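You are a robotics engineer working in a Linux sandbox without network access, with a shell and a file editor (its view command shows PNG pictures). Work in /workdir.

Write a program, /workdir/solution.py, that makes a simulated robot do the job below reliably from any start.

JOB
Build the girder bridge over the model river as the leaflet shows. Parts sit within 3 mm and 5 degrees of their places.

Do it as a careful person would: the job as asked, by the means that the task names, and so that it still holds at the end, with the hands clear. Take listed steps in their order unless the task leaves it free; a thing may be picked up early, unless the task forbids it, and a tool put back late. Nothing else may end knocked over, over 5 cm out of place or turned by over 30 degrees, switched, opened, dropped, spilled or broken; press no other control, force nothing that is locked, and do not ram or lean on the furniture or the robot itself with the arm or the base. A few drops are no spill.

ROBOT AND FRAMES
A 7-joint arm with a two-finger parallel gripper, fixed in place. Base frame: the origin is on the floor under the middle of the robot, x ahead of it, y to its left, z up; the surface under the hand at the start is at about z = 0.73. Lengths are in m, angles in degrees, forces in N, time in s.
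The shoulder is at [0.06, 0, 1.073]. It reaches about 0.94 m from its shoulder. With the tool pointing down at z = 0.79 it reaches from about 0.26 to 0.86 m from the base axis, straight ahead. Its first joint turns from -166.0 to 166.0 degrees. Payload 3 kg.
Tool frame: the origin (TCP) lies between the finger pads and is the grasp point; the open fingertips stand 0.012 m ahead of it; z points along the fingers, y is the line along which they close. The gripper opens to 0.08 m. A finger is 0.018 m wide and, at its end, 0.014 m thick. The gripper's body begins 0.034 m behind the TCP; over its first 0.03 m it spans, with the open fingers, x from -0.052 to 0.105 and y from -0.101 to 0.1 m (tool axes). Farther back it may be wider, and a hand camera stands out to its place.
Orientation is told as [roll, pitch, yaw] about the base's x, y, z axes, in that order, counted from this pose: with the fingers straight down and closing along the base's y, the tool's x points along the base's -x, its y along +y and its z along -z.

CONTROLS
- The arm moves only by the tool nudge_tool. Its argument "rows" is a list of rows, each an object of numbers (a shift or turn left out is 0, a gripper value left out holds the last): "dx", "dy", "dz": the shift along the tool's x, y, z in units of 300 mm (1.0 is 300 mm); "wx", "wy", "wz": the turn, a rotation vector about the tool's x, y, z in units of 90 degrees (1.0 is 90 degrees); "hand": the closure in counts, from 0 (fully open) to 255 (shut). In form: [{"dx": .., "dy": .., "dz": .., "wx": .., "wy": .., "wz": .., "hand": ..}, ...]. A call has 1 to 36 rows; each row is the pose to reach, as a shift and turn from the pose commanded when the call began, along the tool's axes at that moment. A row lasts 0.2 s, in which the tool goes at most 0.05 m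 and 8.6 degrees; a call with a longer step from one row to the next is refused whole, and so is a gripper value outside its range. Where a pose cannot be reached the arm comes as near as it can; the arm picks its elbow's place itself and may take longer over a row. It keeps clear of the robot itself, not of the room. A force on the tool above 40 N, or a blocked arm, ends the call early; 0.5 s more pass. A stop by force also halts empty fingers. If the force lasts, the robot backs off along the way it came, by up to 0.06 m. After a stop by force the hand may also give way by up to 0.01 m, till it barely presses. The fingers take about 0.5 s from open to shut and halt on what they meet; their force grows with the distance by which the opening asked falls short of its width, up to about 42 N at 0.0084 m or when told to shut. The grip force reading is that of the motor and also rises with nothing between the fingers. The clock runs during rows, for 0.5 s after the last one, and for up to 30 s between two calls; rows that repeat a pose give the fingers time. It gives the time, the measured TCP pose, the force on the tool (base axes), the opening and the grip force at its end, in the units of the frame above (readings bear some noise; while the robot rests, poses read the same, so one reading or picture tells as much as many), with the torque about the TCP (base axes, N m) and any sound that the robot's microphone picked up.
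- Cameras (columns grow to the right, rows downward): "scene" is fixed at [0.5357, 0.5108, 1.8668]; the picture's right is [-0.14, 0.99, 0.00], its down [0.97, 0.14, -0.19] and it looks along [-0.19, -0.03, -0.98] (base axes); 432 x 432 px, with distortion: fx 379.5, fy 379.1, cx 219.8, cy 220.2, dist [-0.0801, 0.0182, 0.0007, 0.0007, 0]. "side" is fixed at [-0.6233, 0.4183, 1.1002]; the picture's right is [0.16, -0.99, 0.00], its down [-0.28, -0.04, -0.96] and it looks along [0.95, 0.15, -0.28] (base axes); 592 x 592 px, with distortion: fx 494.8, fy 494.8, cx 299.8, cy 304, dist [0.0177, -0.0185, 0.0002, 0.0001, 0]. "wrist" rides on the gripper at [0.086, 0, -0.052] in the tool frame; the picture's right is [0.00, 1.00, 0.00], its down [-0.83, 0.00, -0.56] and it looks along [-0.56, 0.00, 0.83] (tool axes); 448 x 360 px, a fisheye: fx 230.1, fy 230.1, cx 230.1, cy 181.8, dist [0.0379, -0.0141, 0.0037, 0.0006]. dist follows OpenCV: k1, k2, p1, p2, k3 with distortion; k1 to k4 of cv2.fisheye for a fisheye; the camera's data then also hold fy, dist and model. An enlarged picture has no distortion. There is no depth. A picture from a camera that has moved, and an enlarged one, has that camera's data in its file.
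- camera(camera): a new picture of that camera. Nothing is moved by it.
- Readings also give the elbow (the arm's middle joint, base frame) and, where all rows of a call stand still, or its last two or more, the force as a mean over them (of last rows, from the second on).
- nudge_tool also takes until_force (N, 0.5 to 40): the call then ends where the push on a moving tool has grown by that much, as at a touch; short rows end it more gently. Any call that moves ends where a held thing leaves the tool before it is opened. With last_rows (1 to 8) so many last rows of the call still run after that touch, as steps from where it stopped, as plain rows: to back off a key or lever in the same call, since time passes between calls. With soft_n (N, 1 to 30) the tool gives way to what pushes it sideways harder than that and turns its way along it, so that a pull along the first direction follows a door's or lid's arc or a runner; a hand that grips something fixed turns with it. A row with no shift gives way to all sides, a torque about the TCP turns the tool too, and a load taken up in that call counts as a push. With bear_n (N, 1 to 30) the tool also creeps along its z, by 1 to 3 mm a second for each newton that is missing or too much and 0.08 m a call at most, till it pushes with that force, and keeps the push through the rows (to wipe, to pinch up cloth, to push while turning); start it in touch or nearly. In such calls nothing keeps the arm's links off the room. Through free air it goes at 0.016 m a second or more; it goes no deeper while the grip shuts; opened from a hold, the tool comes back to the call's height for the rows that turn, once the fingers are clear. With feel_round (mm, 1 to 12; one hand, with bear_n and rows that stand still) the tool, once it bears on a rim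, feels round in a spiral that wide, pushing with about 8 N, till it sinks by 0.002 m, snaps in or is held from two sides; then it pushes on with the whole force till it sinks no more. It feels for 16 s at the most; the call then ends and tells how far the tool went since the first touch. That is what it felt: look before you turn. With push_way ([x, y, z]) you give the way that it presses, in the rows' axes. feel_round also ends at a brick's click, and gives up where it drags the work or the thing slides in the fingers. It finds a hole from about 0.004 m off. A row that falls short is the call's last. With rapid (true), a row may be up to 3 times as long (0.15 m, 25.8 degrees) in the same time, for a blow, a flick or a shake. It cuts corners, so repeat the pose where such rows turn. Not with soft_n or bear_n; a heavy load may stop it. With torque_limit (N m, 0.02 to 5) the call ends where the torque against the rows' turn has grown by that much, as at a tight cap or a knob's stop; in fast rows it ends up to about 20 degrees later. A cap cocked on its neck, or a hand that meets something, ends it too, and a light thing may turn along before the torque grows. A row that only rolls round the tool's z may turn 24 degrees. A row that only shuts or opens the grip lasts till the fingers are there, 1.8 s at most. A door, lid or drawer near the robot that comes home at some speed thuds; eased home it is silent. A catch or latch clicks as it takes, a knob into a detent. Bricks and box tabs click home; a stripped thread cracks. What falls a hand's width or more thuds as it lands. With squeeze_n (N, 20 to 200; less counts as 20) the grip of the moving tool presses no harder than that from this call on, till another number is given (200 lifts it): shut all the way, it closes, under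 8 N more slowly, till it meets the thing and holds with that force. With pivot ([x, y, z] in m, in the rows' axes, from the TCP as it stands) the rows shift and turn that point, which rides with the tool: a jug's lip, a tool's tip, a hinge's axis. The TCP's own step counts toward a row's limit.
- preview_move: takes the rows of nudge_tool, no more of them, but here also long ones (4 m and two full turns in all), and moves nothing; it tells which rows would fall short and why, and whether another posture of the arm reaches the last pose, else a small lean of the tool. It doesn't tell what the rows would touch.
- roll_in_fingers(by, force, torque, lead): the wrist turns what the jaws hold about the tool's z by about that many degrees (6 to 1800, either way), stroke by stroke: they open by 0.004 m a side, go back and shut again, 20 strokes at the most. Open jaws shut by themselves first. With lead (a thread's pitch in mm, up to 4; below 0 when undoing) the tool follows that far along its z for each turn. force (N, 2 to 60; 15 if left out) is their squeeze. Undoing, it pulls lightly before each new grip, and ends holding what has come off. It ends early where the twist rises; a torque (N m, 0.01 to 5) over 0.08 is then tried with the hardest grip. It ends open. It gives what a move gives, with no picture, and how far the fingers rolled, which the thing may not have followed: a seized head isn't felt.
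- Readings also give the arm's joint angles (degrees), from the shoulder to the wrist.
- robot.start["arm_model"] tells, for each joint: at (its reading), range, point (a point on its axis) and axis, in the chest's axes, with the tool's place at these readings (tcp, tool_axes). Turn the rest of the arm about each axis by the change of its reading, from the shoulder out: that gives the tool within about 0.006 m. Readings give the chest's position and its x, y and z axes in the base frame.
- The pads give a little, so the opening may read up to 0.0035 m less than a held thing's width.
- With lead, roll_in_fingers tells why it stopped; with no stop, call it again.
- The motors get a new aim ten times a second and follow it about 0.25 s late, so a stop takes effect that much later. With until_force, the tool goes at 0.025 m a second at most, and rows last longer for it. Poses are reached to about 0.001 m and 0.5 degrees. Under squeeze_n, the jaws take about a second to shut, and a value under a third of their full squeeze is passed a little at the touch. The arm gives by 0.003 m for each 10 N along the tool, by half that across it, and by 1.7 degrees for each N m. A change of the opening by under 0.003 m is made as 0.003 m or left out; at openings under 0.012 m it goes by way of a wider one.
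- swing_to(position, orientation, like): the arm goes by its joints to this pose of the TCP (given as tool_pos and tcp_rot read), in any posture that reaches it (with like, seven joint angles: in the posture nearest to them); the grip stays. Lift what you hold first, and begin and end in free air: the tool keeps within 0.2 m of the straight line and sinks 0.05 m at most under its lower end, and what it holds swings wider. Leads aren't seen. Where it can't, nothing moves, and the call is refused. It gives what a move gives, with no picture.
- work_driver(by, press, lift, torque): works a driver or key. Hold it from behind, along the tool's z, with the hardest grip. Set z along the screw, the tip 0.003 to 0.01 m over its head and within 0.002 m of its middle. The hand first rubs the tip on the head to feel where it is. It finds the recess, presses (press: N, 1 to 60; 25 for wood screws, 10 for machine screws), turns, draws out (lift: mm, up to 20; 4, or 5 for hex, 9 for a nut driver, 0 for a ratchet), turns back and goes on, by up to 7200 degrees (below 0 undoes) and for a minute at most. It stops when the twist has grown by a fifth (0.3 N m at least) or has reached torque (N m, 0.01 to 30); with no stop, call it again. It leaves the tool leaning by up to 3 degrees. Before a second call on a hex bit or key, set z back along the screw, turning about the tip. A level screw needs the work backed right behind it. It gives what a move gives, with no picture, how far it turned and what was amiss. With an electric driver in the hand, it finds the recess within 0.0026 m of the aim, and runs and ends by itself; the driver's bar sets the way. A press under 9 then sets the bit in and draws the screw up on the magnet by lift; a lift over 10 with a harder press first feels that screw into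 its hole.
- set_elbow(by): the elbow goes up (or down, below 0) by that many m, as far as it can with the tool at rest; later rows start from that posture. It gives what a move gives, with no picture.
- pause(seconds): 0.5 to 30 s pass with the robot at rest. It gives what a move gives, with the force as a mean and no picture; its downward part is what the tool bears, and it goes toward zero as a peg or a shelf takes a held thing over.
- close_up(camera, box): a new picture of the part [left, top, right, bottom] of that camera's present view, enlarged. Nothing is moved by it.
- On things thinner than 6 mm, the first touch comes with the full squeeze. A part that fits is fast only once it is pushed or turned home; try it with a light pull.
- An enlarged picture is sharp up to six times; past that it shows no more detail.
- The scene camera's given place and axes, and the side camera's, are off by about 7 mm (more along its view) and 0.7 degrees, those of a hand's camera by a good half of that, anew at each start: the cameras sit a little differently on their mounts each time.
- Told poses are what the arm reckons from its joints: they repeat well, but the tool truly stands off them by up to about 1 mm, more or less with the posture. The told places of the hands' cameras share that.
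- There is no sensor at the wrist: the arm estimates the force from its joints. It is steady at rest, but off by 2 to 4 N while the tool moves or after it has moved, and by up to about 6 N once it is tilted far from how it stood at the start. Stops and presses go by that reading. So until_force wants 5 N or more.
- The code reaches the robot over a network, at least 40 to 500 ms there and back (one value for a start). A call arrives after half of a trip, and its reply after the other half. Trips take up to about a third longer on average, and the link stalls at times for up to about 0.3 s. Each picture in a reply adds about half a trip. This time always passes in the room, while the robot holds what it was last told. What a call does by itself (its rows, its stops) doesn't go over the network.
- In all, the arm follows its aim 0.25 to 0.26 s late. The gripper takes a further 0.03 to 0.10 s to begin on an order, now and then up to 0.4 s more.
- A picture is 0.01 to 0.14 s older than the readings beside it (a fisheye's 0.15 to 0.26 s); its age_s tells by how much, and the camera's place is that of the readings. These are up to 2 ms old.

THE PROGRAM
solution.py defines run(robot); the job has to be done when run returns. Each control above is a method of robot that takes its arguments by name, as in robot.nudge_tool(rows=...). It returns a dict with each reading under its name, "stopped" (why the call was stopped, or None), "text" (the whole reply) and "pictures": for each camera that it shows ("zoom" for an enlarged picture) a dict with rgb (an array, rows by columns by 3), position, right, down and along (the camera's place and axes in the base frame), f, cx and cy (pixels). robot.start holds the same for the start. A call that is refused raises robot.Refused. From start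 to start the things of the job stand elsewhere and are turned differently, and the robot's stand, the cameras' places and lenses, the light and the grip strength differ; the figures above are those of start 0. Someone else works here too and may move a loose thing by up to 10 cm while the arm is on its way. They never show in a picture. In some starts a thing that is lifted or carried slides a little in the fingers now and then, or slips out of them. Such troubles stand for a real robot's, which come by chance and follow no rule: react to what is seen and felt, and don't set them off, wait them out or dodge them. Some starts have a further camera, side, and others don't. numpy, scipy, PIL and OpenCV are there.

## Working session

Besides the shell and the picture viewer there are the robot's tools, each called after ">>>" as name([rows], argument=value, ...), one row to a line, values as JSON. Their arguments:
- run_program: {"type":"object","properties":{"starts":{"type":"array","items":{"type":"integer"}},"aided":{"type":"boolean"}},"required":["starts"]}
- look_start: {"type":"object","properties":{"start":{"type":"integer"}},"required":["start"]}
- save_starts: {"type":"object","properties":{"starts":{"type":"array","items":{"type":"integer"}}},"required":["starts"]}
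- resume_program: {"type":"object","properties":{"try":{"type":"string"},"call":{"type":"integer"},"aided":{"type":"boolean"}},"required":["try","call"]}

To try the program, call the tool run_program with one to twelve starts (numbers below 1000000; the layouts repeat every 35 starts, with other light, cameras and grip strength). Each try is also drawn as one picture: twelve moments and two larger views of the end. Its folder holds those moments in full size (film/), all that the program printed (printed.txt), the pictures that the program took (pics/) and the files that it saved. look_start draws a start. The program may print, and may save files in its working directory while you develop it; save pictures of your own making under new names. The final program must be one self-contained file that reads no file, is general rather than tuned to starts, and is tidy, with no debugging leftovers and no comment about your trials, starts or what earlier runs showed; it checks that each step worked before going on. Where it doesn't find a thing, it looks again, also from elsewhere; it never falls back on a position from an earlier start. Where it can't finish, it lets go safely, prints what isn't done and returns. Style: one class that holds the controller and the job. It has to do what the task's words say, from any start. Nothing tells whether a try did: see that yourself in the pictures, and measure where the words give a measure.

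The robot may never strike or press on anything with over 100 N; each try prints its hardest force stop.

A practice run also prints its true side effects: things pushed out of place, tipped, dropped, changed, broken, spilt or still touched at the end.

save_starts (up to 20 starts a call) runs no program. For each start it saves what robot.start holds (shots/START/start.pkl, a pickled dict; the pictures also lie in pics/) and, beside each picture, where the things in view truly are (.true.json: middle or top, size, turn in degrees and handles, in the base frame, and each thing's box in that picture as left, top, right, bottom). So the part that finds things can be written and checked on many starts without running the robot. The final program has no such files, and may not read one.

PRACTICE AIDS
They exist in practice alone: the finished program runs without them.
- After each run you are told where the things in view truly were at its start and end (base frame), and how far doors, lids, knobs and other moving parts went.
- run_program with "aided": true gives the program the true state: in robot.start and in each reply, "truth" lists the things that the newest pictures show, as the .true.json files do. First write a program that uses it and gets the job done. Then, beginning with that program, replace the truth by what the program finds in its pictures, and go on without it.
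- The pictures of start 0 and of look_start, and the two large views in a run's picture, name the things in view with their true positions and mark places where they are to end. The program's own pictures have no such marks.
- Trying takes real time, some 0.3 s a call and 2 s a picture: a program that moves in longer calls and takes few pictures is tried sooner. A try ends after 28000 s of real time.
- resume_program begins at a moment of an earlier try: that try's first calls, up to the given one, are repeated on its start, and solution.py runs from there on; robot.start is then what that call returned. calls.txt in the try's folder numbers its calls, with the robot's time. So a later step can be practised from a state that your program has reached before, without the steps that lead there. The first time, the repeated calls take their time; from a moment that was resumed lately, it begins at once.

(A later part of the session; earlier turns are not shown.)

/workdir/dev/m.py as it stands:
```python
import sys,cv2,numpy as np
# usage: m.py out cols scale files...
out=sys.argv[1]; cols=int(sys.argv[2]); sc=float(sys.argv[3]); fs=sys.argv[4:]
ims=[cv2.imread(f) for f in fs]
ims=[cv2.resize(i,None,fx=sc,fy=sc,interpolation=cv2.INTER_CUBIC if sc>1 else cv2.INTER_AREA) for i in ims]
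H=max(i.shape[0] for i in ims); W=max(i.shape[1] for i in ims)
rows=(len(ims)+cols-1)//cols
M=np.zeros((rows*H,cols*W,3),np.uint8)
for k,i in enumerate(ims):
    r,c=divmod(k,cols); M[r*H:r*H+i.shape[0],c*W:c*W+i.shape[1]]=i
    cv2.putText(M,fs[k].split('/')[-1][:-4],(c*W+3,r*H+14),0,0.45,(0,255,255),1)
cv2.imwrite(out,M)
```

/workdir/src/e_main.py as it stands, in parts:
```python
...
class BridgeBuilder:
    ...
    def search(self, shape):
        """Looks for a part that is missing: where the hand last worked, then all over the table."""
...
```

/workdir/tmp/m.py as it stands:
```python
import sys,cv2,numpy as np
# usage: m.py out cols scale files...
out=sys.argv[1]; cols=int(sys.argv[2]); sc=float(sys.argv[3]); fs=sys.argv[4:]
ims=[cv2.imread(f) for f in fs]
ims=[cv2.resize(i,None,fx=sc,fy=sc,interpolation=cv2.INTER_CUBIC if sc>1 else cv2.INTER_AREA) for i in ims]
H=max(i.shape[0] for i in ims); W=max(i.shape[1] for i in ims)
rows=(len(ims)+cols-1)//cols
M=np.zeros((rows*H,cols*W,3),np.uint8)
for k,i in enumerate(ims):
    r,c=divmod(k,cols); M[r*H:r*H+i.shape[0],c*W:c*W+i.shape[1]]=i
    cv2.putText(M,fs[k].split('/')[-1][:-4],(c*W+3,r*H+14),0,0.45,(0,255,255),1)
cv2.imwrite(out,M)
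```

View /workdir/tmp/a.png

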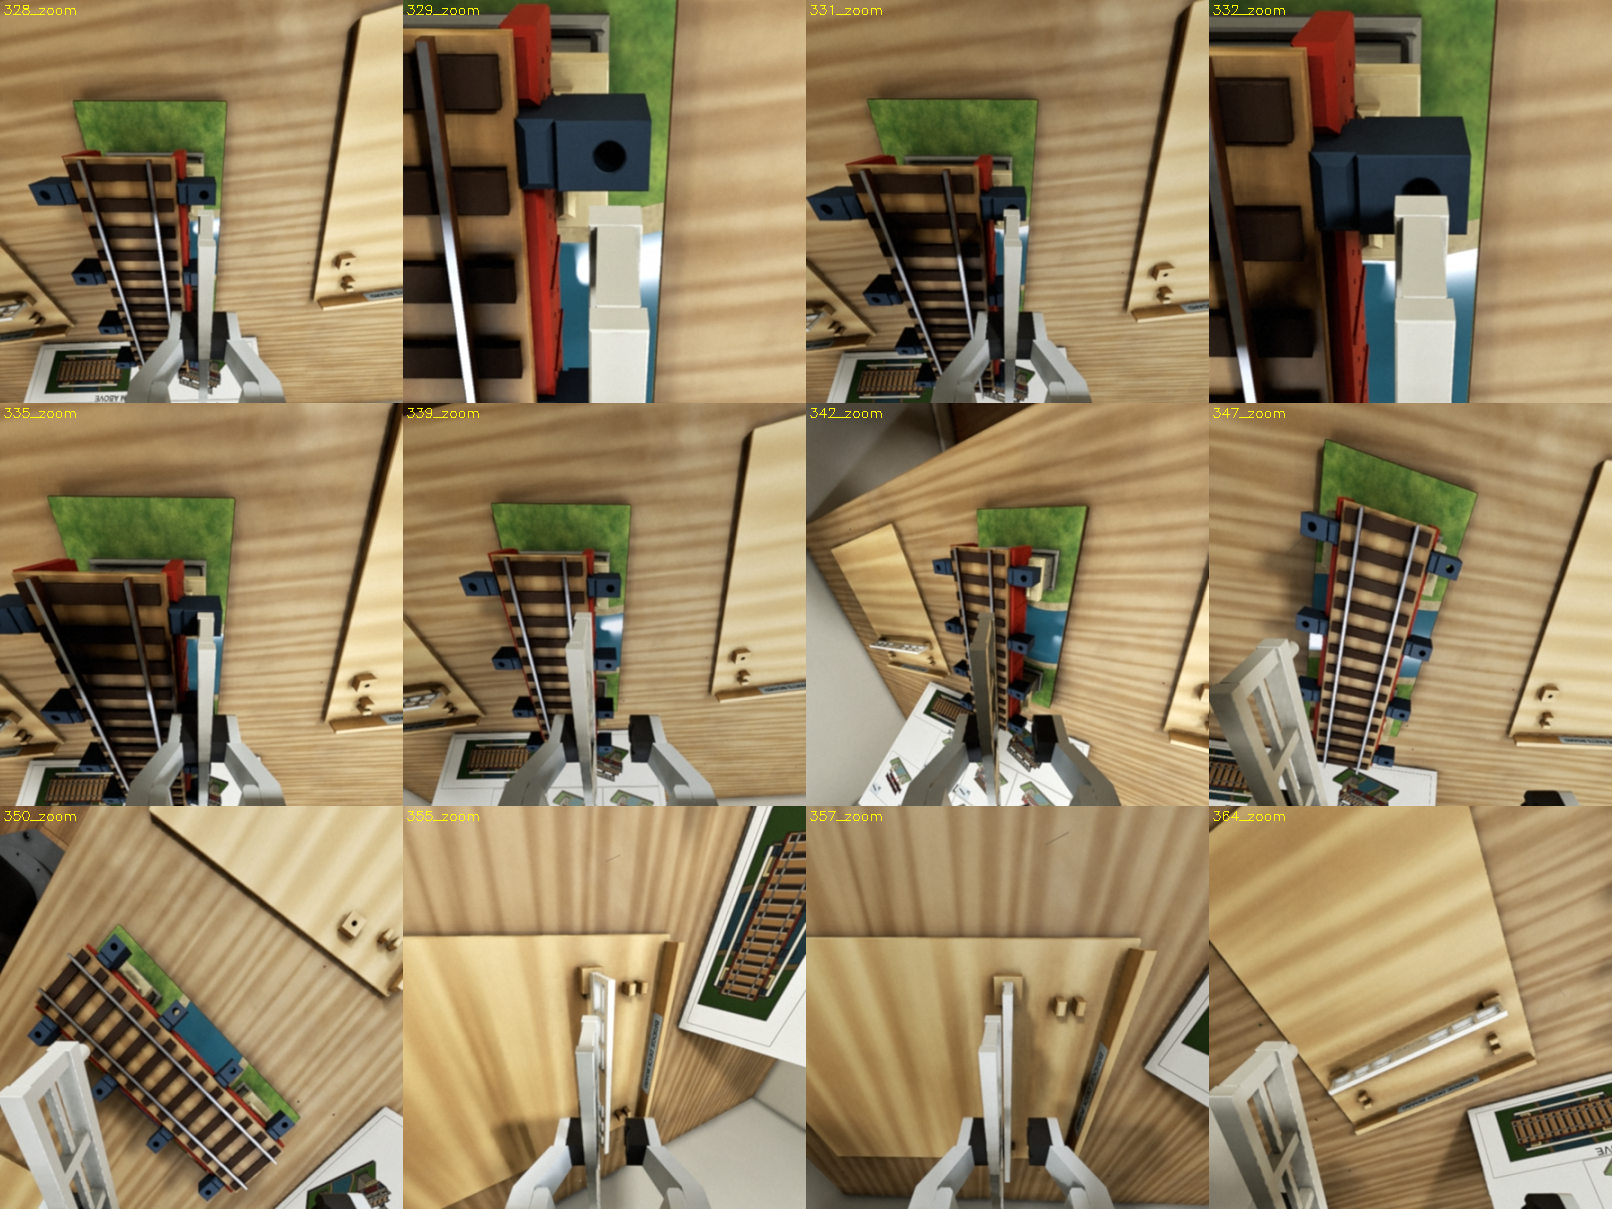

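```bash
cd /workdir; cat > solution.py <<'EOF'
import numpy as np
def run(robot):
    def say(tag, r): print(tag, r['t'], r['tool_pos'], r['tcp_rot'], 'F', r['wrist_force'], 'T', r['torque'], 'w', r['width'], 'ff', r['finger_force'], r.get('stopped'), [ (t['centre'],t['tilt']) for t in r.get('truth') or [] if 'railing' in t['name']])
    say('start', robot.start)
    robot.close_up(camera='wrist', box=[180, 190, 280, 290])
    for w in (8, 12, 16, 25):
        say(f'open {w}', robot.nudge_tool(rows=[dict(hand=255*(1-w/80))]*2))
        r = robot.close_up(camera='wrist', box=[180, 190, 280, 290]); print([(t['centre'],t['tilt']) for t in r.get('truth') or [] if 'railing' in t['name'] or 'track' in t['name']])
    say('up', robot.nudge_tool(rows=[dict(dz=-k*5/300) for k in range(1,6)]))
    r = robot.close_up(camera='wrist', box=[180, 190, 280, 290]); print([(t['centre'],t['tilt']) for t in r.get('truth') or [] if 'railing' in t['name']])
EOF
```

```text
(no output)
```

>>> resume_program(try="043_start2002", call=297, aided=true)

```text
start 2002: the program ran to its end; ended at 436 s after 11 calls; force stops 0; side effects: gb rail a is still touched; picture: runs/044_start2002/film.png
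truly, at the start (base frame, m): river base middle [0.496, 0.46, 0.742], turned -144.0 degrees; stone pier middle [0.27, 0.68, 0.765], turned 113.0 degrees; pier cap middle [0.195, 0.582, 0.746], turned 144.0 degrees; plate girder middle [0.336, 0.761, 0.757], turned -42.0 degrees; cross beam middle [0.158, 0.736, 0.748], turned 149.0 degrees; cross beam middle [0.337, 0.574, 0.748], turned -91.0 degrees; bridge railing middle [0.308, 0.73, 0.758], turned -42.0 degrees; stone pier middle [0.677, 0.023, 0.757], turned 46.0 degrees; pier cap middle [0.745, 0.074, 0.746], turned 19.0 degrees; plate girder middle [0.809, 0.298, 0.757], turned -43.0 degrees; cross beam middle [0.639, 0.164, 0.748], turned -43.0 degrees; cross beam middle [0.568, 0.174, 0.748], turned 158.0 degrees; bridge railing middle [0.781, 0.268, 0.758], turned -43.0 degrees; track deck middle [0.736, 0.22, 0.747], turned -43.0 degrees; bridge parts board middle [0.258, 0.676, 0.743], turned -42.0 degrees
truly, at the end (base frame, m): river base middle [0.496, 0.46, 0.742], turned -144.0 degrees; stone pier middle [0.565, 0.509, 0.773], turned 36.0 degrees; pier cap middle [0.566, 0.509, 0.8], turned -144.0 degrees; plate girder middle [0.479, 0.484, 0.815], turned -144.0 degrees; cross beam middle [0.47, 0.441, 0.831], turned 36.0 degrees; cross beam middle [0.575, 0.516, 0.831], turned -144.0 degrees; bridge railing middle [0.477, 0.488, 0.877], turned -144.0 degrees; stone pier middle [0.427, 0.41, 0.773], turned 36.0 degrees; pier cap middle [0.428, 0.41, 0.8], turned 36.0 degrees; plate girder middle [0.514, 0.435, 0.815], turned -144.0 degrees; cross beam middle [0.522, 0.479, 0.831], turned 36.0 degrees; cross beam middle [0.419, 0.404, 0.831], turned -144.0 degrees; bridge railing middle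 [0.781, 0.268, 0.758], turned -43.0 degrees; track deck middle [0.496, 0.461, 0.838], turned -144.0 degrees; bridge parts board middle [0.258, 0.675, 0.743], turned -43.0 degrees; bridge leaflet middle [0.788, 0.599, 0.863], turned -51.0 degrees
start 428.8 [0.4371, 0.4722, 0.8616] [-0.6, -0.5, 35.4] F [0.2, -0.8, 0.9] T [0.01, 0.08, 0.09] w 0.0037 ff 33.0 None [([0.471, 0.497, 0.852], 1), ([0.781, 0.268, 0.758], 0)]
open 8 430.1 [0.437, 0.4722, 0.8614] [-0.5, -0.5, 35.4] F [0.3, -0.8, 0.3] T [0.11, 0.13, 0.01] w 0.0075 ff 0.0 None [([0.472, 0.496, 0.852], 1), ([0.781, 0.268, 0.758], 0)]
[([0.472, 0.496, 0.852], 1), ([0.781, 0.268, 0.758], 0), ([0.497, 0.46, 0.838], 0)]
open 12 431.4 [0.437, 0.4722, 0.8613] [-0.5, -0.4, 35.4] F [0.6, -1.2, 0.3] T [0.09, 0.12, 0.02] w 0.0115 ff 0.1 None [([0.473, 0.494, 0.852], 1), ([0.781, 0.268, 0.758], 0)]
[([0.473, 0.494, 0.852], 1), ([0.781, 0.268, 0.758], 0), ([0.499, 0.458, 0.838], 0)]
open 16 432.7 [0.4368, 0.4724, 0.8613] [-0.5, -0.4, 35.3] F [-0.8, -0.2, 0.5] T [0.07, 0.04, -0.02] w 0.0152 ff 0.1 None [([0.474, 0.493, 0.852], 1), ([0.781, 0.268, 0.758], 0)]
[([0.474, 0.493, 0.852], 1), ([0.781, 0.268, 0.758], 0), ([0.499, 0.457, 0.838], 0)]
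open 25 434.0 [0.4355, 0.4737, 0.8621] [-0.4, -0.3, 35.4] F [-1.4, 2.0, 1.2] T [0.04, 0.22, -0.12] w 0.0248 ff 0.1 None [([0.475, 0.491, 0.853], 3), ([0.781, 0.268, 0.758], 0)]
[([0.475, 0.491, 0.853], 3), ([0.781, 0.268, 0.758], 0), ([0.5, 0.455, 0.839], 1)]
up 435.7 [0.4367, 0.4724, 0.8866] [-0.5, -0.4, 35.3] F [0.3, 0.2, -0.3] T [0.07, -0.02, -0.1] w 0.0253 ff 0.1 None [([0.477, 0.488, 0.877], 1), ([0.781, 0.268, 0.758], 0)]
[([0.477, 0.488, 0.877], 1), ([0.781, 0.268, 0.758], 0)]
```

```bash
cd /workdir; ls runs/044_start2002/pics | tail -20 | tr '\n' ' '; F=$(ls runs/044_start2002/pics/*zoom.png | sort -V | tail -6); python dev/m.py tmp/a.png 3 1 $F; grep -h "squee" -B3 runs/0{39,41,42}_*/log.txt | grep -E "squee" | grep -oE " w [0-9.]+" | awk '$2<7{print $2}' | sort -n | uniq -c
```

```text
336_zoom.json 336_zoom.png 339_zoom.json 339_zoom.png 341_zoom.json 341_zoom.png 343_zoom.json 343_zoom.png 345_zoom.json 345_zoom.png 347_zoom.json 347_zoom.png       2 3.4
      2 3.6
      8 4.9
     28 5.0
      6 5.1
      1 5.3
      2 5.4
      2 5.5
      5 5.6
      3 5.7
      1 5.8
      3 5.9
     18 6.0
     12 6.1
```

View /workdir/tmp/a.png

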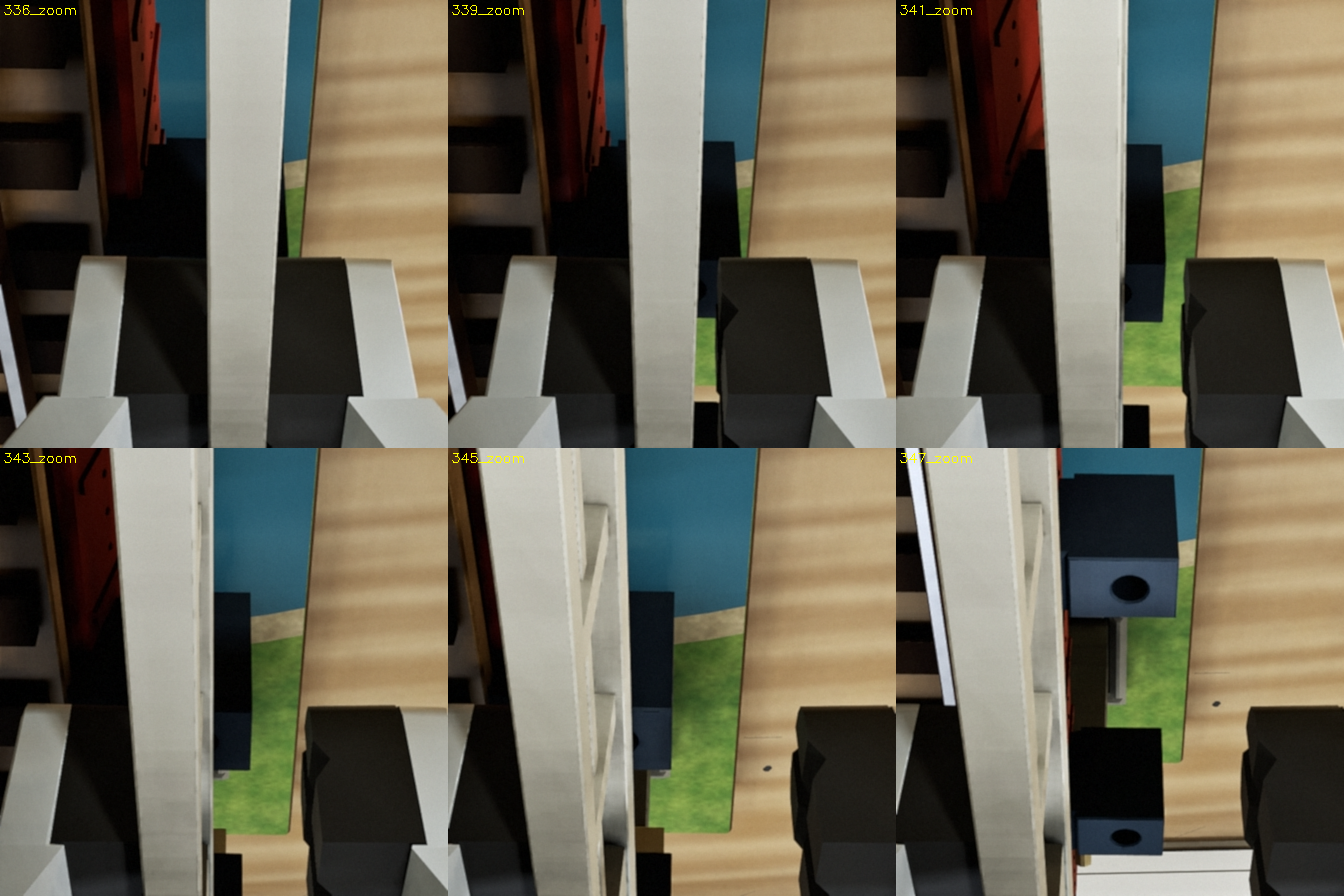

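```bash
cd /workdir; python - <<'EOF'
import glob,re,collections
C=collections.defaultdict(list)
for f in sorted(glob.glob('runs/0[2-4]*/log.txt')):
    L=open(f).read().split('\n'); cur=plan=''
    for i,l in enumerate(L):
        if '== complete' in l: cur=l.split('complete ')[1].split()[0]
        if ' plan ' in l: plan=l.split('grasp ')[1] if 'grasp ' in l else ''
        if 'squee' in l and cur in('railing',) and 'direct' in plan:
            ws=[]
            for m in L[i:i+60]:
                w=re.search(r' w ([0-9.]+)',m)
                if w:
                    if float(w[1])>9: break
                    ws.append(float(w[1]))
                if '==' in m: break
            if ws:
                C[plan.split(' open')[0]].append((ws[0],min(ws)))
                if min(ws)<4.7: print(f[5:18],i+1,plan,ws)
for k,v in sorted(C.items(),key=lambda kv:-len(kv[1])): print(k,len(v),dict(collections.Counter(x[1] for x in v)))
EOF
```

```text
021_start140/ 715 [-42 0 30][180 0 180] open 20.0 direct [3.9, 3.9, 3.9, 3.9, 3.9, 3.9]
021_start143/ 710 [42 0 30][180 0 0] open 20.0 direct [4.0, 4.0, 4.0, 4.0, 4.0, 4.0]
023_start194/ 456 [42 0 30][180 0 0] open 19.0 direct [5.0, 5.0, 0.0]
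024_start235/ 537 [42 0 30][180 0 0] open 19.0 direct [4.0, 4.0]
024_start235/ 658 [28 0 32.9][180 30 0] open 19.0 direct [4.6, 4.6, 4.6, 4.6, 4.6, 4.6, 4.6, 4.6]
028_start333/ 386 [42 0 30][180 0 0] open 19.0 direct [5.2, 5.2, 0.0]
028_start349/ 395 [42 0 30][180 0 0] open 19.0 direct [5.0, 5.0, 0.0]
029_start356/ 380 [42 0 30][180 0 0] open 19.0 direct [3.5, 3.5, 3.5, 3.5, 3.5, 3.5]
029_start364/ 456 [56 0 30][180 0 0] open 19.0 direct [3.4, 3.4, 3.4, 3.4, 3.4, 3.4]
029_start367/ 376 [42 0 30][180 0 0] open 19.0 direct [3.9, 3.9, 3.9, 3.9, 3.9, 3.9]
038_start1040 405 [42 0 30][180 0 0] open 19.0 direct [4.2, 4.2, 4.2, 4.2, 4.2, 4.2]
039_start1006 407 [42 0 30][180 0 0] open 19.0 direct [3.4, 3.4, 3.4, 3.4, 3.6, 3.6, 3.6, 3.6, 3.6, 3.6, 3.6, 3.6, 3.6, 3.6, 3.6, 3.6]
039_start1006 477 [42 0 30][180 0 0] open 19.0 direct [3.4, 3.4, 3.4, 3.4, 3.4, 3.4, 3.4, 3.4, 3.4]
041_start1006 403 [42 0 30][180 0 0] open 19.0 direct [3.6, 3.4, 3.4, 3.4, 3.4, 3.4, 3.4]
041_start1067 399 [42 0 30][180 0 0] open 19.0 direct [3.6, 3.6, 3.6, 3.6, 3.6, 3.6]
[42 0 30][180 0 0] 119 {5.1: 27, 5.0: 56, 4.9: 18, 4.0: 2, 0.0: 3, 4.8: 2, 5.2: 4, 3.5: 1, 3.9: 1, 4.2: 1, 3.4: 3, 3.6: 1}
[-42 0 30][180 0 180] 18 {4.9: 3, 3.9: 1, 5.0: 6, 5.1: 5, 5.2: 3}
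[28 0 31.4][180 10 0] 7 {5.1: 2, 4.9: 2, 5.0: 3}
[28 0 32.9][180 30 0] 3 {5.0: 2, 4.6: 1}
[56 0 30][180 0 0] 3 {3.4: 1, 5.1: 2}
[-28 0 32.9][180 30 180] 1 {4.9: 1}
[28 0 33][180 35 0] 1 {5.1: 1}
[-28 0 33][180 40 180] 1 {5.0: 1}
[-70 0 37.3][180 55 180] 1 {5.0: 1}
```

```bash
cd /workdir; python - <<'EOF'
import glob,re,collections
import numpy as np
D=[]
for f in sorted(glob.glob('runs/0[2-4]*/log.txt')):
    L=open(f).read().split('\n'); cur=plan=''
    for i,l in enumerate(L):
        if '== complete' in l: cur=l.split('complete ')[1].split()[0]
        if ' plan ' in l: plan=l.split('grasp ')[1] if 'grasp ' in l else ''
        if 'squee' in l and cur in('railing',) and 'direct' in plan and re.match(r'\[-?(42|56) 0 30\]',plan):
            m=re.search(r't=[0-9.]+ \[(\S+) (\S+) (\S+)\]',l); w=float(re.search(r' w ([0-9.]+)',l)[1])
            z=float(m[3])
            if 760<z<780: D.append((z,w,f[5:18]))
D.sort()
for lo in np.arange(766,773,0.5):
    v=[d[1] for d in D if lo<=d[0]<lo+.5]
    if v: print(lo,len(v),sorted(v)[:8])
EOF
```

```text
767.0 1 [4.2]
767.5 9 [3.4, 3.6, 5.0, 5.0, 5.0, 5.0, 5.1, 5.1]
768.0 9 [3.5, 4.0, 4.9, 5.0, 5.0, 5.1, 5.1, 5.1]
768.5 39 [3.9, 4.9, 4.9, 4.9, 4.9, 4.9, 5.0, 5.0]
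769.0 50 [3.4, 3.6, 4.0, 4.9, 4.9, 4.9, 4.9, 4.9]
769.5 16 [3.4, 4.8, 4.9, 4.9, 5.0, 5.0, 5.0, 5.0]
770.0 9 [4.8, 4.9, 5.0, 5.0, 5.0, 5.0, 5.1, 5.1]
770.5 1 [4.9]
771.0 1 [4.9]
```

```bash
cd /workdir; cat > solution.py <<'EOF'
import numpy as np
def run(robot):
    print(robot.start['tool_pos'], robot.start['width'])
    at=0
    for up in (8,7,6,5,4,3,2,1,0,3,4,5,-1,-2,-3):
        ws=[]
        robot.nudge_tool(rows=[dict(dz=-(up-at)/300)]*2); at=up
        for k in range(3):
            r=robot.nudge_tool(rows=[dict(hand=255)]*2,squeeze_n=40); ws.append(round(r['width']*1000,1))
            robot.nudge_tool(rows=[dict(hand=255*(1-19/80))]*2)
        t=robot.close_up(camera='wrist', box=[180, 190, 280, 290]).get('truth') or []
        print(up, r['tool_pos'][2], ws, [(x['centre'],x['tilt']) for x in t if 'railing' in x['name']][:1])
EOF
```

```text
(no output)
```

>>> resume_program(try="043_start2002", call=287, aided=true)

```text
start 2002: the program ran to its end; ended at 538 s after 120 calls; force stops 1, the hardest at 40 N; side effects: none; picture: runs/045_start2002/film.png
truly, at the start (base frame, m): river base middle [0.496, 0.46, 0.742], turned -144.0 degrees; stone pier middle [0.27, 0.68, 0.765], turned 113.0 degrees; pier cap middle [0.195, 0.582, 0.746], turned 144.0 degrees; plate girder middle [0.336, 0.761, 0.757], turned -42.0 degrees; cross beam middle [0.158, 0.736, 0.748], turned 149.0 degrees; cross beam middle [0.337, 0.574, 0.748], turned -91.0 degrees; bridge railing middle [0.308, 0.73, 0.758], turned -42.0 degrees; stone pier middle [0.677, 0.023, 0.757], turned 46.0 degrees; pier cap middle [0.745, 0.074, 0.746], turned 19.0 degrees; plate girder middle [0.809, 0.298, 0.757], turned -43.0 degrees; cross beam middle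 [0.639, 0.164, 0.748], turned -43.0 degrees; cross beam middle [0.568, 0.174, 0.748], turned 158.0 degrees; bridge railing middle [0.781, 0.268, 0.758], turned -43.0 degrees; track deck middle [0.736, 0.22, 0.747], turned -43.0 degrees; bridge parts board middle [0.258, 0.676, 0.743], turned -42.0 degrees
truly, at the end (base frame, m): river base middle [0.496, 0.46, 0.742], turned -144.0 degrees; stone pier middle [0.565, 0.509, 0.773], turned 35.0 degrees; pier cap middle [0.566, 0.51, 0.8], turned -144.0 degrees; plate girder middle [0.479, 0.484, 0.815], turned -144.0 degrees; cross beam middle [0.471, 0.441, 0.831], turned 36.0 degrees; cross beam middle [0.575, 0.516, 0.831], turned -144.0 degrees; bridge railing middle [0.308, 0.731, 0.758], turned -43.0 degrees; stone pier middle [0.427, 0.411, 0.773], turned 36.0 degrees; pier cap middle [0.427, 0.41, 0.8], turned 36.0 degrees; plate girder middle [0.514, 0.436, 0.815], turned -144.0 degrees; cross beam middle [0.523, 0.478, 0.831], turned 35.0 degrees; cross beam middle [0.419, 0.404, 0.831], turned -144.0 degrees; bridge railing middle [0.781, 0.268, 0.758], turned -43.0 degrees; track deck middle [0.497, 0.46, 0.838], turned -145.0 degrees; bridge parts board middle [0.258, 0.675, 0.743], turned -43.0 degrees
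[0.3407, 0.7016, 0.7682] 0.0187
8 0.7763 [4.0, 4.3, 4.3] [([0.308, 0.73, 0.758], 0)]
7 0.7751 [4.3, 4.3, 4.3] [([0.308, 0.73, 0.758], 0)]
6 0.774 [4.0, 4.0, 4.0] [([0.308, 0.73, 0.758], 0)]
5 0.7732 [4.0, 4.0, 4.0] [([0.308, 0.73, 0.758], 0)]
4 0.7719 [5.0, 5.0, 5.0] [([0.308, 0.73, 0.758], 0)]
3 0.7709 [5.0, 5.0, 5.0] [([0.308, 0.73, 0.758], 0)]
2 0.7697 [5.0, 5.0, 5.0] [([0.308, 0.73, 0.758], 0)]
1 0.7688 [5.0, 5.0, 5.0] [([0.308, 0.73, 0.758], 0)]
0 0.7682 [4.0, 4.0, 4.0] [([0.307, 0.729, 0.758], 0)]
3 0.7707 [5.0, 5.0, 5.0] [([0.308, 0.73, 0.758], 0)]
4 0.7722 [4.5, 4.0, 4.0] [([0.308, 0.73, 0.758], 0)]
5 0.7731 [4.0, 4.0, 4.0] [([0.308, 0.73, 0.758], 0)]
-1 0.7681 [4.0, 4.0, 4.0] [([0.308, 0.73, 0.758], 0)]
-2 0.7671 [4.7, 4.7, 4.7] [([0.308, 0.731, 0.758], 0)]
-3 0.7662 [4.7, 4.7, 4.7] [([0.308, 0.731, 0.758], 0)]
```

```bash
cd /workdir; cat > solution.py <<'EOF'
import numpy as np
def run(robot):
    def say(tag, r): print(tag, r['tool_pos'], 'F', r['wrist_force'], 'w', r['width'], (r.get('stopped') or '')[:30])
    def tr(): print('    ',[(t['centre'],t['tilt']) for t in robot.close_up(camera='wrist', box=[180, 190, 280, 290]).get('truth') or [] if 'railing' in t['name']][0])
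    H=lambda w: 255*(1-w/80)
    say('open 9', robot.nudge_tool(rows=[dict(hand=H(9))]*2)); tr()
    for k in range(3):
        say('down 2', robot.nudge_tool(rows=[dict(dz=2/300)]*2)); tr()
    say('open 16', robot.nudge_tool(rows=[dict(hand=H(16))]*2)); tr()
    say('up', robot.nudge_tool(rows=[dict(dz=-k*5/300) for k in range(1,6)])); tr()
EOF
```

```text
(no output)
```

>>> resume_program(try="043_start2002", call=297, aided=true)

```text
start 2002: the program ran to its end; ended at 437 s after 12 calls; force stops 0; side effects: gb rail a is still touched; picture: runs/046_start2002/film.png
truly, at the start (base frame, m): river base middle [0.496, 0.46, 0.742], turned -144.0 degrees; stone pier middle [0.27, 0.68, 0.765], turned 113.0 degrees; pier cap middle [0.195, 0.582, 0.746], turned 144.0 degrees; plate girder middle [0.336, 0.761, 0.757], turned -42.0 degrees; cross beam middle [0.158, 0.736, 0.748], turned 149.0 degrees; cross beam middle [0.337, 0.574, 0.748], turned -91.0 degrees; bridge railing middle [0.308, 0.73, 0.758], turned -42.0 degrees; stone pier middle [0.677, 0.023, 0.757], turned 46.0 degrees; pier cap middle [0.745, 0.074, 0.746], turned 19.0 degrees; plate girder middle [0.809, 0.298, 0.757], turned -43.0 degrees; cross beam middle [0.639, 0.164, 0.748], turned -43.0 degrees; cross beam middle [0.568, 0.174, 0.748], turned 158.0 degrees; bridge railing middle [0.781, 0.268, 0.758], turned -43.0 degrees; track deck middle [0.736, 0.22, 0.747], turned -43.0 degrees; bridge parts board middle [0.258, 0.676, 0.743], turned -42.0 degrees
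truly, at the end (base frame, m): river base middle [0.496, 0.46, 0.742], turned -144.0 degrees; stone pier middle [0.565, 0.509, 0.773], turned 35.0 degrees; pier cap middle [0.566, 0.509, 0.8], turned -145.0 degrees; plate girder middle [0.48, 0.483, 0.815], turned -145.0 degrees; cross beam middle [0.473, 0.438, 0.832], turned 35.0 degrees; cross beam middle [0.577, 0.513, 0.832], turned -145.0 degrees; bridge railing middle [0.474, 0.492, 0.871], turned -144.0 degrees; stone pier middle [0.427, 0.411, 0.773], turned 36.0 degrees; pier cap middle [0.427, 0.41, 0.8], turned 35.0 degrees; plate girder middle [0.515, 0.434, 0.815], turned -145.0 degrees; cross beam middle [0.525, 0.475, 0.832], turned 36.0 degrees; cross beam middle [0.421, 0.401, 0.832], turned -145.0 degrees; bridge railing middle [0.781, 0.268, 0.758], turned -43.0 degrees; track deck middle [0.499, 0.456, 0.838], turned -144.0 degrees; bridge parts board middle [0.258, 0.675, 0.743], turned -43.0 degrees; bridge leaflet middle [0.788, 0.599, 0.863], turned -51.0 degrees
open 9 [0.437, 0.4723, 0.8614] F [0.3, -0.9, 0.3] w 0.0095 
     ([0.472, 0.495, 0.852], 1)
down 2 [0.4367, 0.4727, 0.8606] F [-0.2, -0.4, 2.2] w 0.0095 
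     ([0.472, 0.495, 0.851], 1)
down 2 [0.4366, 0.4731, 0.8602] F [-0.8, -0.8, 4.4] w 0.0095 
     ([0.472, 0.496, 0.85], 0)
down 2 [0.4369, 0.4729, 0.86] F [-1.2, -0.6, 7.0] w 0.0095 
     ([0.472, 0.495, 0.85], 0)
open 16 [0.4367, 0.473, 0.8606] F [0.2, -0.6, 1.3] w 0.0155 
     ([0.474, 0.493, 0.851], 0)
up [0.4365, 0.4719, 0.8805] F [-0.1, 0.1, -0.8] w 0.0155 
     ([0.474, 0.492, 0.871], 1)
```

```bash
cd /workdir; ls; cat dev/mk.sh; wc -l src/*.py; dev/mk.sh final; cmp solution.py dev/solution_043.py && echo same
```

```text
__pycache__
dev
pics
runs
shots
solution.py
src
src_v1
src_v2
src_v3
src_v4
src_v5
src_v6
src_v7
src_v8
src_v9
start0
tmp
#!/bin/bash
# mk.sh [final|extra-file]
cd /workdir
if [ "$1" = final ]; then cat src/*.py > solution.py; else cat src/*.py dev/footer.py $1 > solution.py; fi
python -m py_compile solution.py && wc -l solution.py
   80 src/a_head.py
  158 src/b_shapes.py
  339 src/c_vision.py
  225 src/d_plan.py
  838 src/e_main.py
 1640 total
1640 solution.py
same
```

```bash
cd /workdir; cat src/d_plan.py
```

```text
# ---------------------------------------------------------------- the hand and its room

TOOL_DOWN = np.diag([-1.0, 1.0, -1.0])
CAMERA = np.array([86.0, 0.0, -52.0])
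FINGERTIP, PAD_HALF = 12.0, 9.0
UPPER_ARM, FOREARM, LONGEST = 326.6, 392.8, 710.0


@cache
def make_hand(opening, with_camera=True):
    """The hand in the tool's frame, with the clearance that each of its blocks should keep."""
    inner = opening / 2
    fingers = mirrored(block(PAD_HALF, (inner, inner + 14), (-6.5, FINGERTIP)),
                       block(10.5, (inner + 1, inner + 20), (-15, -6.5)),
                       block(10.5, (inner + 3, inner + 27), (-34, -15)))
    body = [block(21, 101, (-100, -34)), block((-54, -21), 30, (-86, -48))]
    if with_camera:
        body += [block((76, 113), 13, (-88, -52)), block((21, 80), 13, (-105, -70)),
                 block(50, 100, (-150, -100)), block(62, 62, (-270, -150))]
    hand = make_solid(fingers + body)
    hand.margins = np.array([0.7] * 2 + [2.0] * 4 + [7.0] * len(body))
    return hand


def boxes_of(things):
    """Centres, axes and half sizes of the blocks of (solid, pose) pairs."""
    return (np.vstack([apply(pose, (solid.lows + solid.highs) / 2) for solid, pose in things]),
            np.array([pose[:3, :3] for solid, pose in things for _ in solid.lows]),
            np.vstack([(solid.highs - solid.lows) / 2 for solid, _ in things]))


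def clearance(boxes, obstacles, enough=40.0):
    """For each box, its distance from the nearest obstacle (at least); negative where they overlap."""
    offsets = np.einsum('bki,abk->abi', obstacles[1], boxes[0][:, None] - obstacles[0])
    rough = np.linalg.norm(np.maximum(abs(offsets) - obstacles[2], 0), axis=2)
    a, b = np.nonzero(rough - np.linalg.norm(boxes[2], axis=1)[:, None] < enough)
    axes = np.einsum('nki,nkj->nij', obstacles[1][b], boxes[1][a])
    own = np.broadcast_to(np.eye(3), axes.shape)
    other = axes.transpose(0, 2, 1)
    crossed = np.cross(own[:, :, None], other[:, None]).reshape(-1, 9, 3)
    ways = np.concatenate([own, other, unit(crossed + 1e-6)], axis=1)
    apart = (abs(ways @ offsets[a, b, :, None]) - abs(ways) @ obstacles[2][b, :, None]
             - abs(ways @ axes) @ boxes[2][a, :, None]).max((1, 2), initial=-np.inf)
    nearest = np.full(len(boxes[0]), enough)
    np.minimum.at(nearest, a, apart)
    return nearest


def room(hand, tools, obstacles):
    """How much more than its margins the hand keeps from the obstacles at these poses."""
    spare = clearance(boxes_of([(hand, tool) for tool in tools]), obstacles)
    return (spare.reshape(len(tools), -1) - hand.margins).min()


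def risk(tool, opening, obstacles):
    """A cost, up to 1, for fingers that would be stopped if the things stood a little otherwise than is thought."""
    aside = [frame(x * unit(tool[:3, 0] * (1, 1, 0))) @ tool for x in (2.5, -2.5)]
    return np.clip(-room(make_hand(opening + 5), aside, obstacles) / 2, 0, 1)


def twist_of(tools):
    """The wrist's twist against the arm, for one tool pose or many."""
    axes = (tools[..., :3, :3] @ TOOL_DOWN).T
    yaw = heading((axes[0, 0] + axes[1, 1], axes[0, 1] - axes[1, 0]))
    return wrap(heading((tools[..., :3, 3] - SHOULDER).T) - yaw + 45).T - 45


def posture(tool):
    """Splits a tool pose into its place, the wrist's twist and the tool's lean, as seen from the shoulder."""
    bearing, twist = heading(tool[:3, 3] - SHOULDER), twist_of(tool)
    lean = turn(Z, -bearing) @ tool @ frame(axes=TOOL_DOWN) @ turn(Z, twist)
    return np.r_[tool[:3, 3], twist, step_of(lean)[3:]]


def tool_at(values):
    """The inverse of posture()."""
    toward = frame(values[:3]) @ turn(Z, heading(values[:3] - SHOULDER))
    return toward @ turn(values[4:]) @ turn(Z, -values[3]) @ frame(axes=TOOL_DOWN)


def wrist_of(tools):
    """The places of the flange and of the wrist as seen from the shoulder, and the normal of the arm's plane."""
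    flange = tools[..., :3, 3] - 207 * tools[..., :3, 2] - SHOULDER
    side = unit(np.cross(Z, flange))
    return flange, flange - 88 * unit(np.cross(tools[..., :3, 2], side)), side


def within_reach(tool):
    """The tool pose, drawn toward the shoulder if the arm would have to straighten for it."""
    wrist = wrist_of(tool)[1]
    return frame(unit(wrist * (1, 1, 0)) * min(LONGEST - np.linalg.norm(wrist), 0)) @ tool


def strain(tools):
    """A cost for nearing the limits of the arm, or for bending the wrist so far back that it may flip over."""
    way, (flange, wrist, side) = tools[..., :3, 2], wrist_of(tools)
    stretch, radius = np.linalg.norm(wrist, axis=-1), np.linalg.norm(flange[..., :2], axis=-1)
    corner = np.arccos(np.minimum((stretch ** 2 + FOREARM ** 2 - UPPER_ARM ** 2) / (2 * stretch * FOREARM), 1))
    slope = np.arctan2(way[..., 2], (way * np.cross(side, Z)).sum(-1))
    sideways = np.arcsin(abs((way * side).sum(-1)))
    bend = np.degrees(np.arcsin(wrist[..., 2] / stretch) - corner - slope - 0.4 * sideways) - 12
    twist = abs(twist_of(tools) + 45)
    cost = np.maximum([(stretch - 685) / 12, (280 - radius) / 40, (twist - 110) / 25, -bend / 5], 0).sum(0)
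    beyond = (stretch > LONGEST) | (radius < 170) | (twist > 150) | (bend < -25) | (way[..., 2] > -0.45)
    return cost + 100 * beyond


def tool_by_joints(model, joints):
    """The tool's pose at these joint angles."""
    pose = shift(z=SHOULDER[2])
    for point, axis, angle in zip(model['point'], model['axis'], np.subtract(joints, model['at'])):
        pivot = frame(np.multiply(point, 1000))
        pose = pose @ pivot @ turn(axis, angle) @ inv(pivot)
    return pose @ frame(np.multiply(model['tcp'], 1000), Rotation.from_matrix(model['tool_axes']).as_matrix().T)


def blend(start, end, most_shift=45.0, most_turn=8.0, late=0):
    """Poses from one tool pose to another. The wrist turns the way its joint allows, late (1) or early (-1)."""
    first, last = posture(start), posture(end)
    count = 1
    while True:
        poses = [tool_at(first + (last - first) * np.repeat([share, share - late * share * (1 - share)], (3, 4)))
                 for share in np.linspace(0, 1, count + 1)]
        excess = np.max([np.divide(gap(a, b), (most_shift, most_turn)) for a, b in zip(poses, poses[1:])])
        if excess <= 1:
            return poses[1:]
        count = max(count + 1, int(count * excess))


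def rows_of(start, poses):
    """The poses as rows for the arm, with turns that run on past a half turn."""
    rows, last = [], np.zeros(3)
    for pose in poses:
        place, vector = np.split(step_of(inv(start) @ pose), 2)
        last = min(vector, vector - 360 * unit(vector), key=lambda option: np.linalg.norm(option - last))
        rows.append(dict(zip(('dx', 'dy', 'dz', 'wx', 'wy', 'wz'), np.r_[place / 300, last / 90].tolist())))
    return rows


def raised(tool, height):
    """The tool pose that much higher, with the pads staying in their planes."""
    way = Z - tool[2, 1] * tool[:3, 1]
    return frame(way * height / way[2]) @ tool


def backed(tool, distance):
    """The tool pose drawn back along the fingers."""
    return tool @ shift(z=-distance)


def slender(shape):
    return shape is GIRDER or shape is RAILING


def roll_of(pose):
    """How far a part is rolled about its length from standing upright."""
    return heading(pose[2, [2, 1]])


def grip_depths(shape, x, roll):
    """The flanks of a rolled part at this point of its length: their heights, and how far down the pads may go."""
    if shape is TRACK and roll == 0:
        # Between the railings, there is room to take it only by its rails.
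        return [(9, 5.4), (17.5, 4.6)]
    points = shape.vertices[(shape.lows[:, 0] < x + PAD_HALF) & (shape.highs[:, 0] > x - PAD_HALF)].reshape(-1, 3)
    _, spans, heights = apply(turn(X, roll), points).T
    flanks = heights[spans < spans.min() + 0.6], heights[spans > spans.max() - 0.6]
    if roll % 90:
        return [(min(flank.max() for flank in flanks), 9)]
    both = np.concatenate(flanks)
    return [(both.max(), 5.4 if shape is TRACK and roll % 180 == 0 else min(np.ptp(both) - 1.5, 20))]


def pad_contact(points):
    """Where the pads meet a part, given its edge points in the tool's frame, and whether they meet it broadly."""
    between, near = (points[(abs(points[:, 0]) < PAD_HALF + play) & (points[:, 2] < FINGERTIP + play)]
                     for play in (-0.9, 2))
    if len(between) < 4:
        return 0, 0, False
    low, high = between[:, 1].min(), between[:, 1].max()
    patches = [np.ptp(between[abs(between[:, 1] - side) < 0.6], axis=0).max() for side in (low, high)]
    return low, high, min(patches) > 8 and np.ptp(near[:, 1]) < high - low + 1.1


def grasps(shape, roll, slant=0):
    """Ways to grip a part that is rolled by this much: their costs, widths and tool poses in its frame.

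    At a multiple of 90 degrees the pads lie on its faces; otherwise they pinch two of its edges.
    A plate that leans by a further 'slant' is pinched by its top, and rises as the jaws close.
    """
    closing, up = turn(X, roll)[1:3, :3]
    pitches = (0, 10, -10, 20, -20, *range(30, 61, 5), *range(-60, -29, 5))
    cants = range(-20, 21, 5) if shape is PIER and roll == 0 else range(-10, 11, 5)
    if slender(shape) and roll % 180:
        # The jaws don't square a plate by its edges, and the camera has to face it to tell how it hangs.
        pitches, cants = [pitch for pitch in pitches if pitch >= 0], (0,)
    cants = [(cant, turn(X, cant)) for cant in ((0,) if roll % 90 or slant else cants)]
    slanted = turn(X, -slant)
    half, options = shape.high[0], []
    for way, offset in product((1, -1), [x for x in range(-98, 99, 14) if abs(x) <= half - PAD_HALF]):
        along = np.cross(way * closing, -up)
        axes = frame(axes=np.array([along, way * closing, -up]).T)
        holds = [(top, depth, short) for top, depth in grip_depths(shape, offset * along[0], roll)
                 for short in np.arange(0, min(depth - 2.9, 8), 2.5)]
        for pitch, (top, depth, short) in product(pitches, holds):
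            lean = turn(Y, pitch)
            drop = FINGERTIP * lean[2, 2] + PAD_HALF * abs(lean[2, 0])
            pose = frame(offset * along + up * (top - depth + short + drop)) @ axes @ lean
            low, high, sure = pad_contact(apply(inv(pose), shape.points))
            cost = (abs(offset) / 35 + max(pitch, -1.4 * pitch) / (2 * min(depth, 15)) + 6 * short / depth
                    + 4 * (not sure))
            # The camera has to see the held part well, and of a plain railing also the face of its end.
            cost += max(35 + offset - half, 0) / 8
            eye = abs(apply(pose, CAMERA)) - shape.high
            if shape is RAILING and roll == 0:
                cost += max(27 - heading(eye[[2, 0]]), 0) / 3 + abs(pitch) / 20
            elif shape is GIRDER and roll == 0:
                cost += max(26 - eye[2], 0) / 4
            pivot = frame(up * (top - (depth - short) / 2))
            pose = pivot @ slanted @ inv(pivot) @ pose @ shift(y=(low + high) / 2)
            width = (high - low + (depth - short) * abs(slanted[1, 2])) / slanted[1, 1]
            options += [(cost + abs(cant) / 4, round(width, 1), pose @ tilt) for cant, tilt in cants]
    return [np.array(column) for column in zip(*[option for option in options if 3 < option[1] < 72])]
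```

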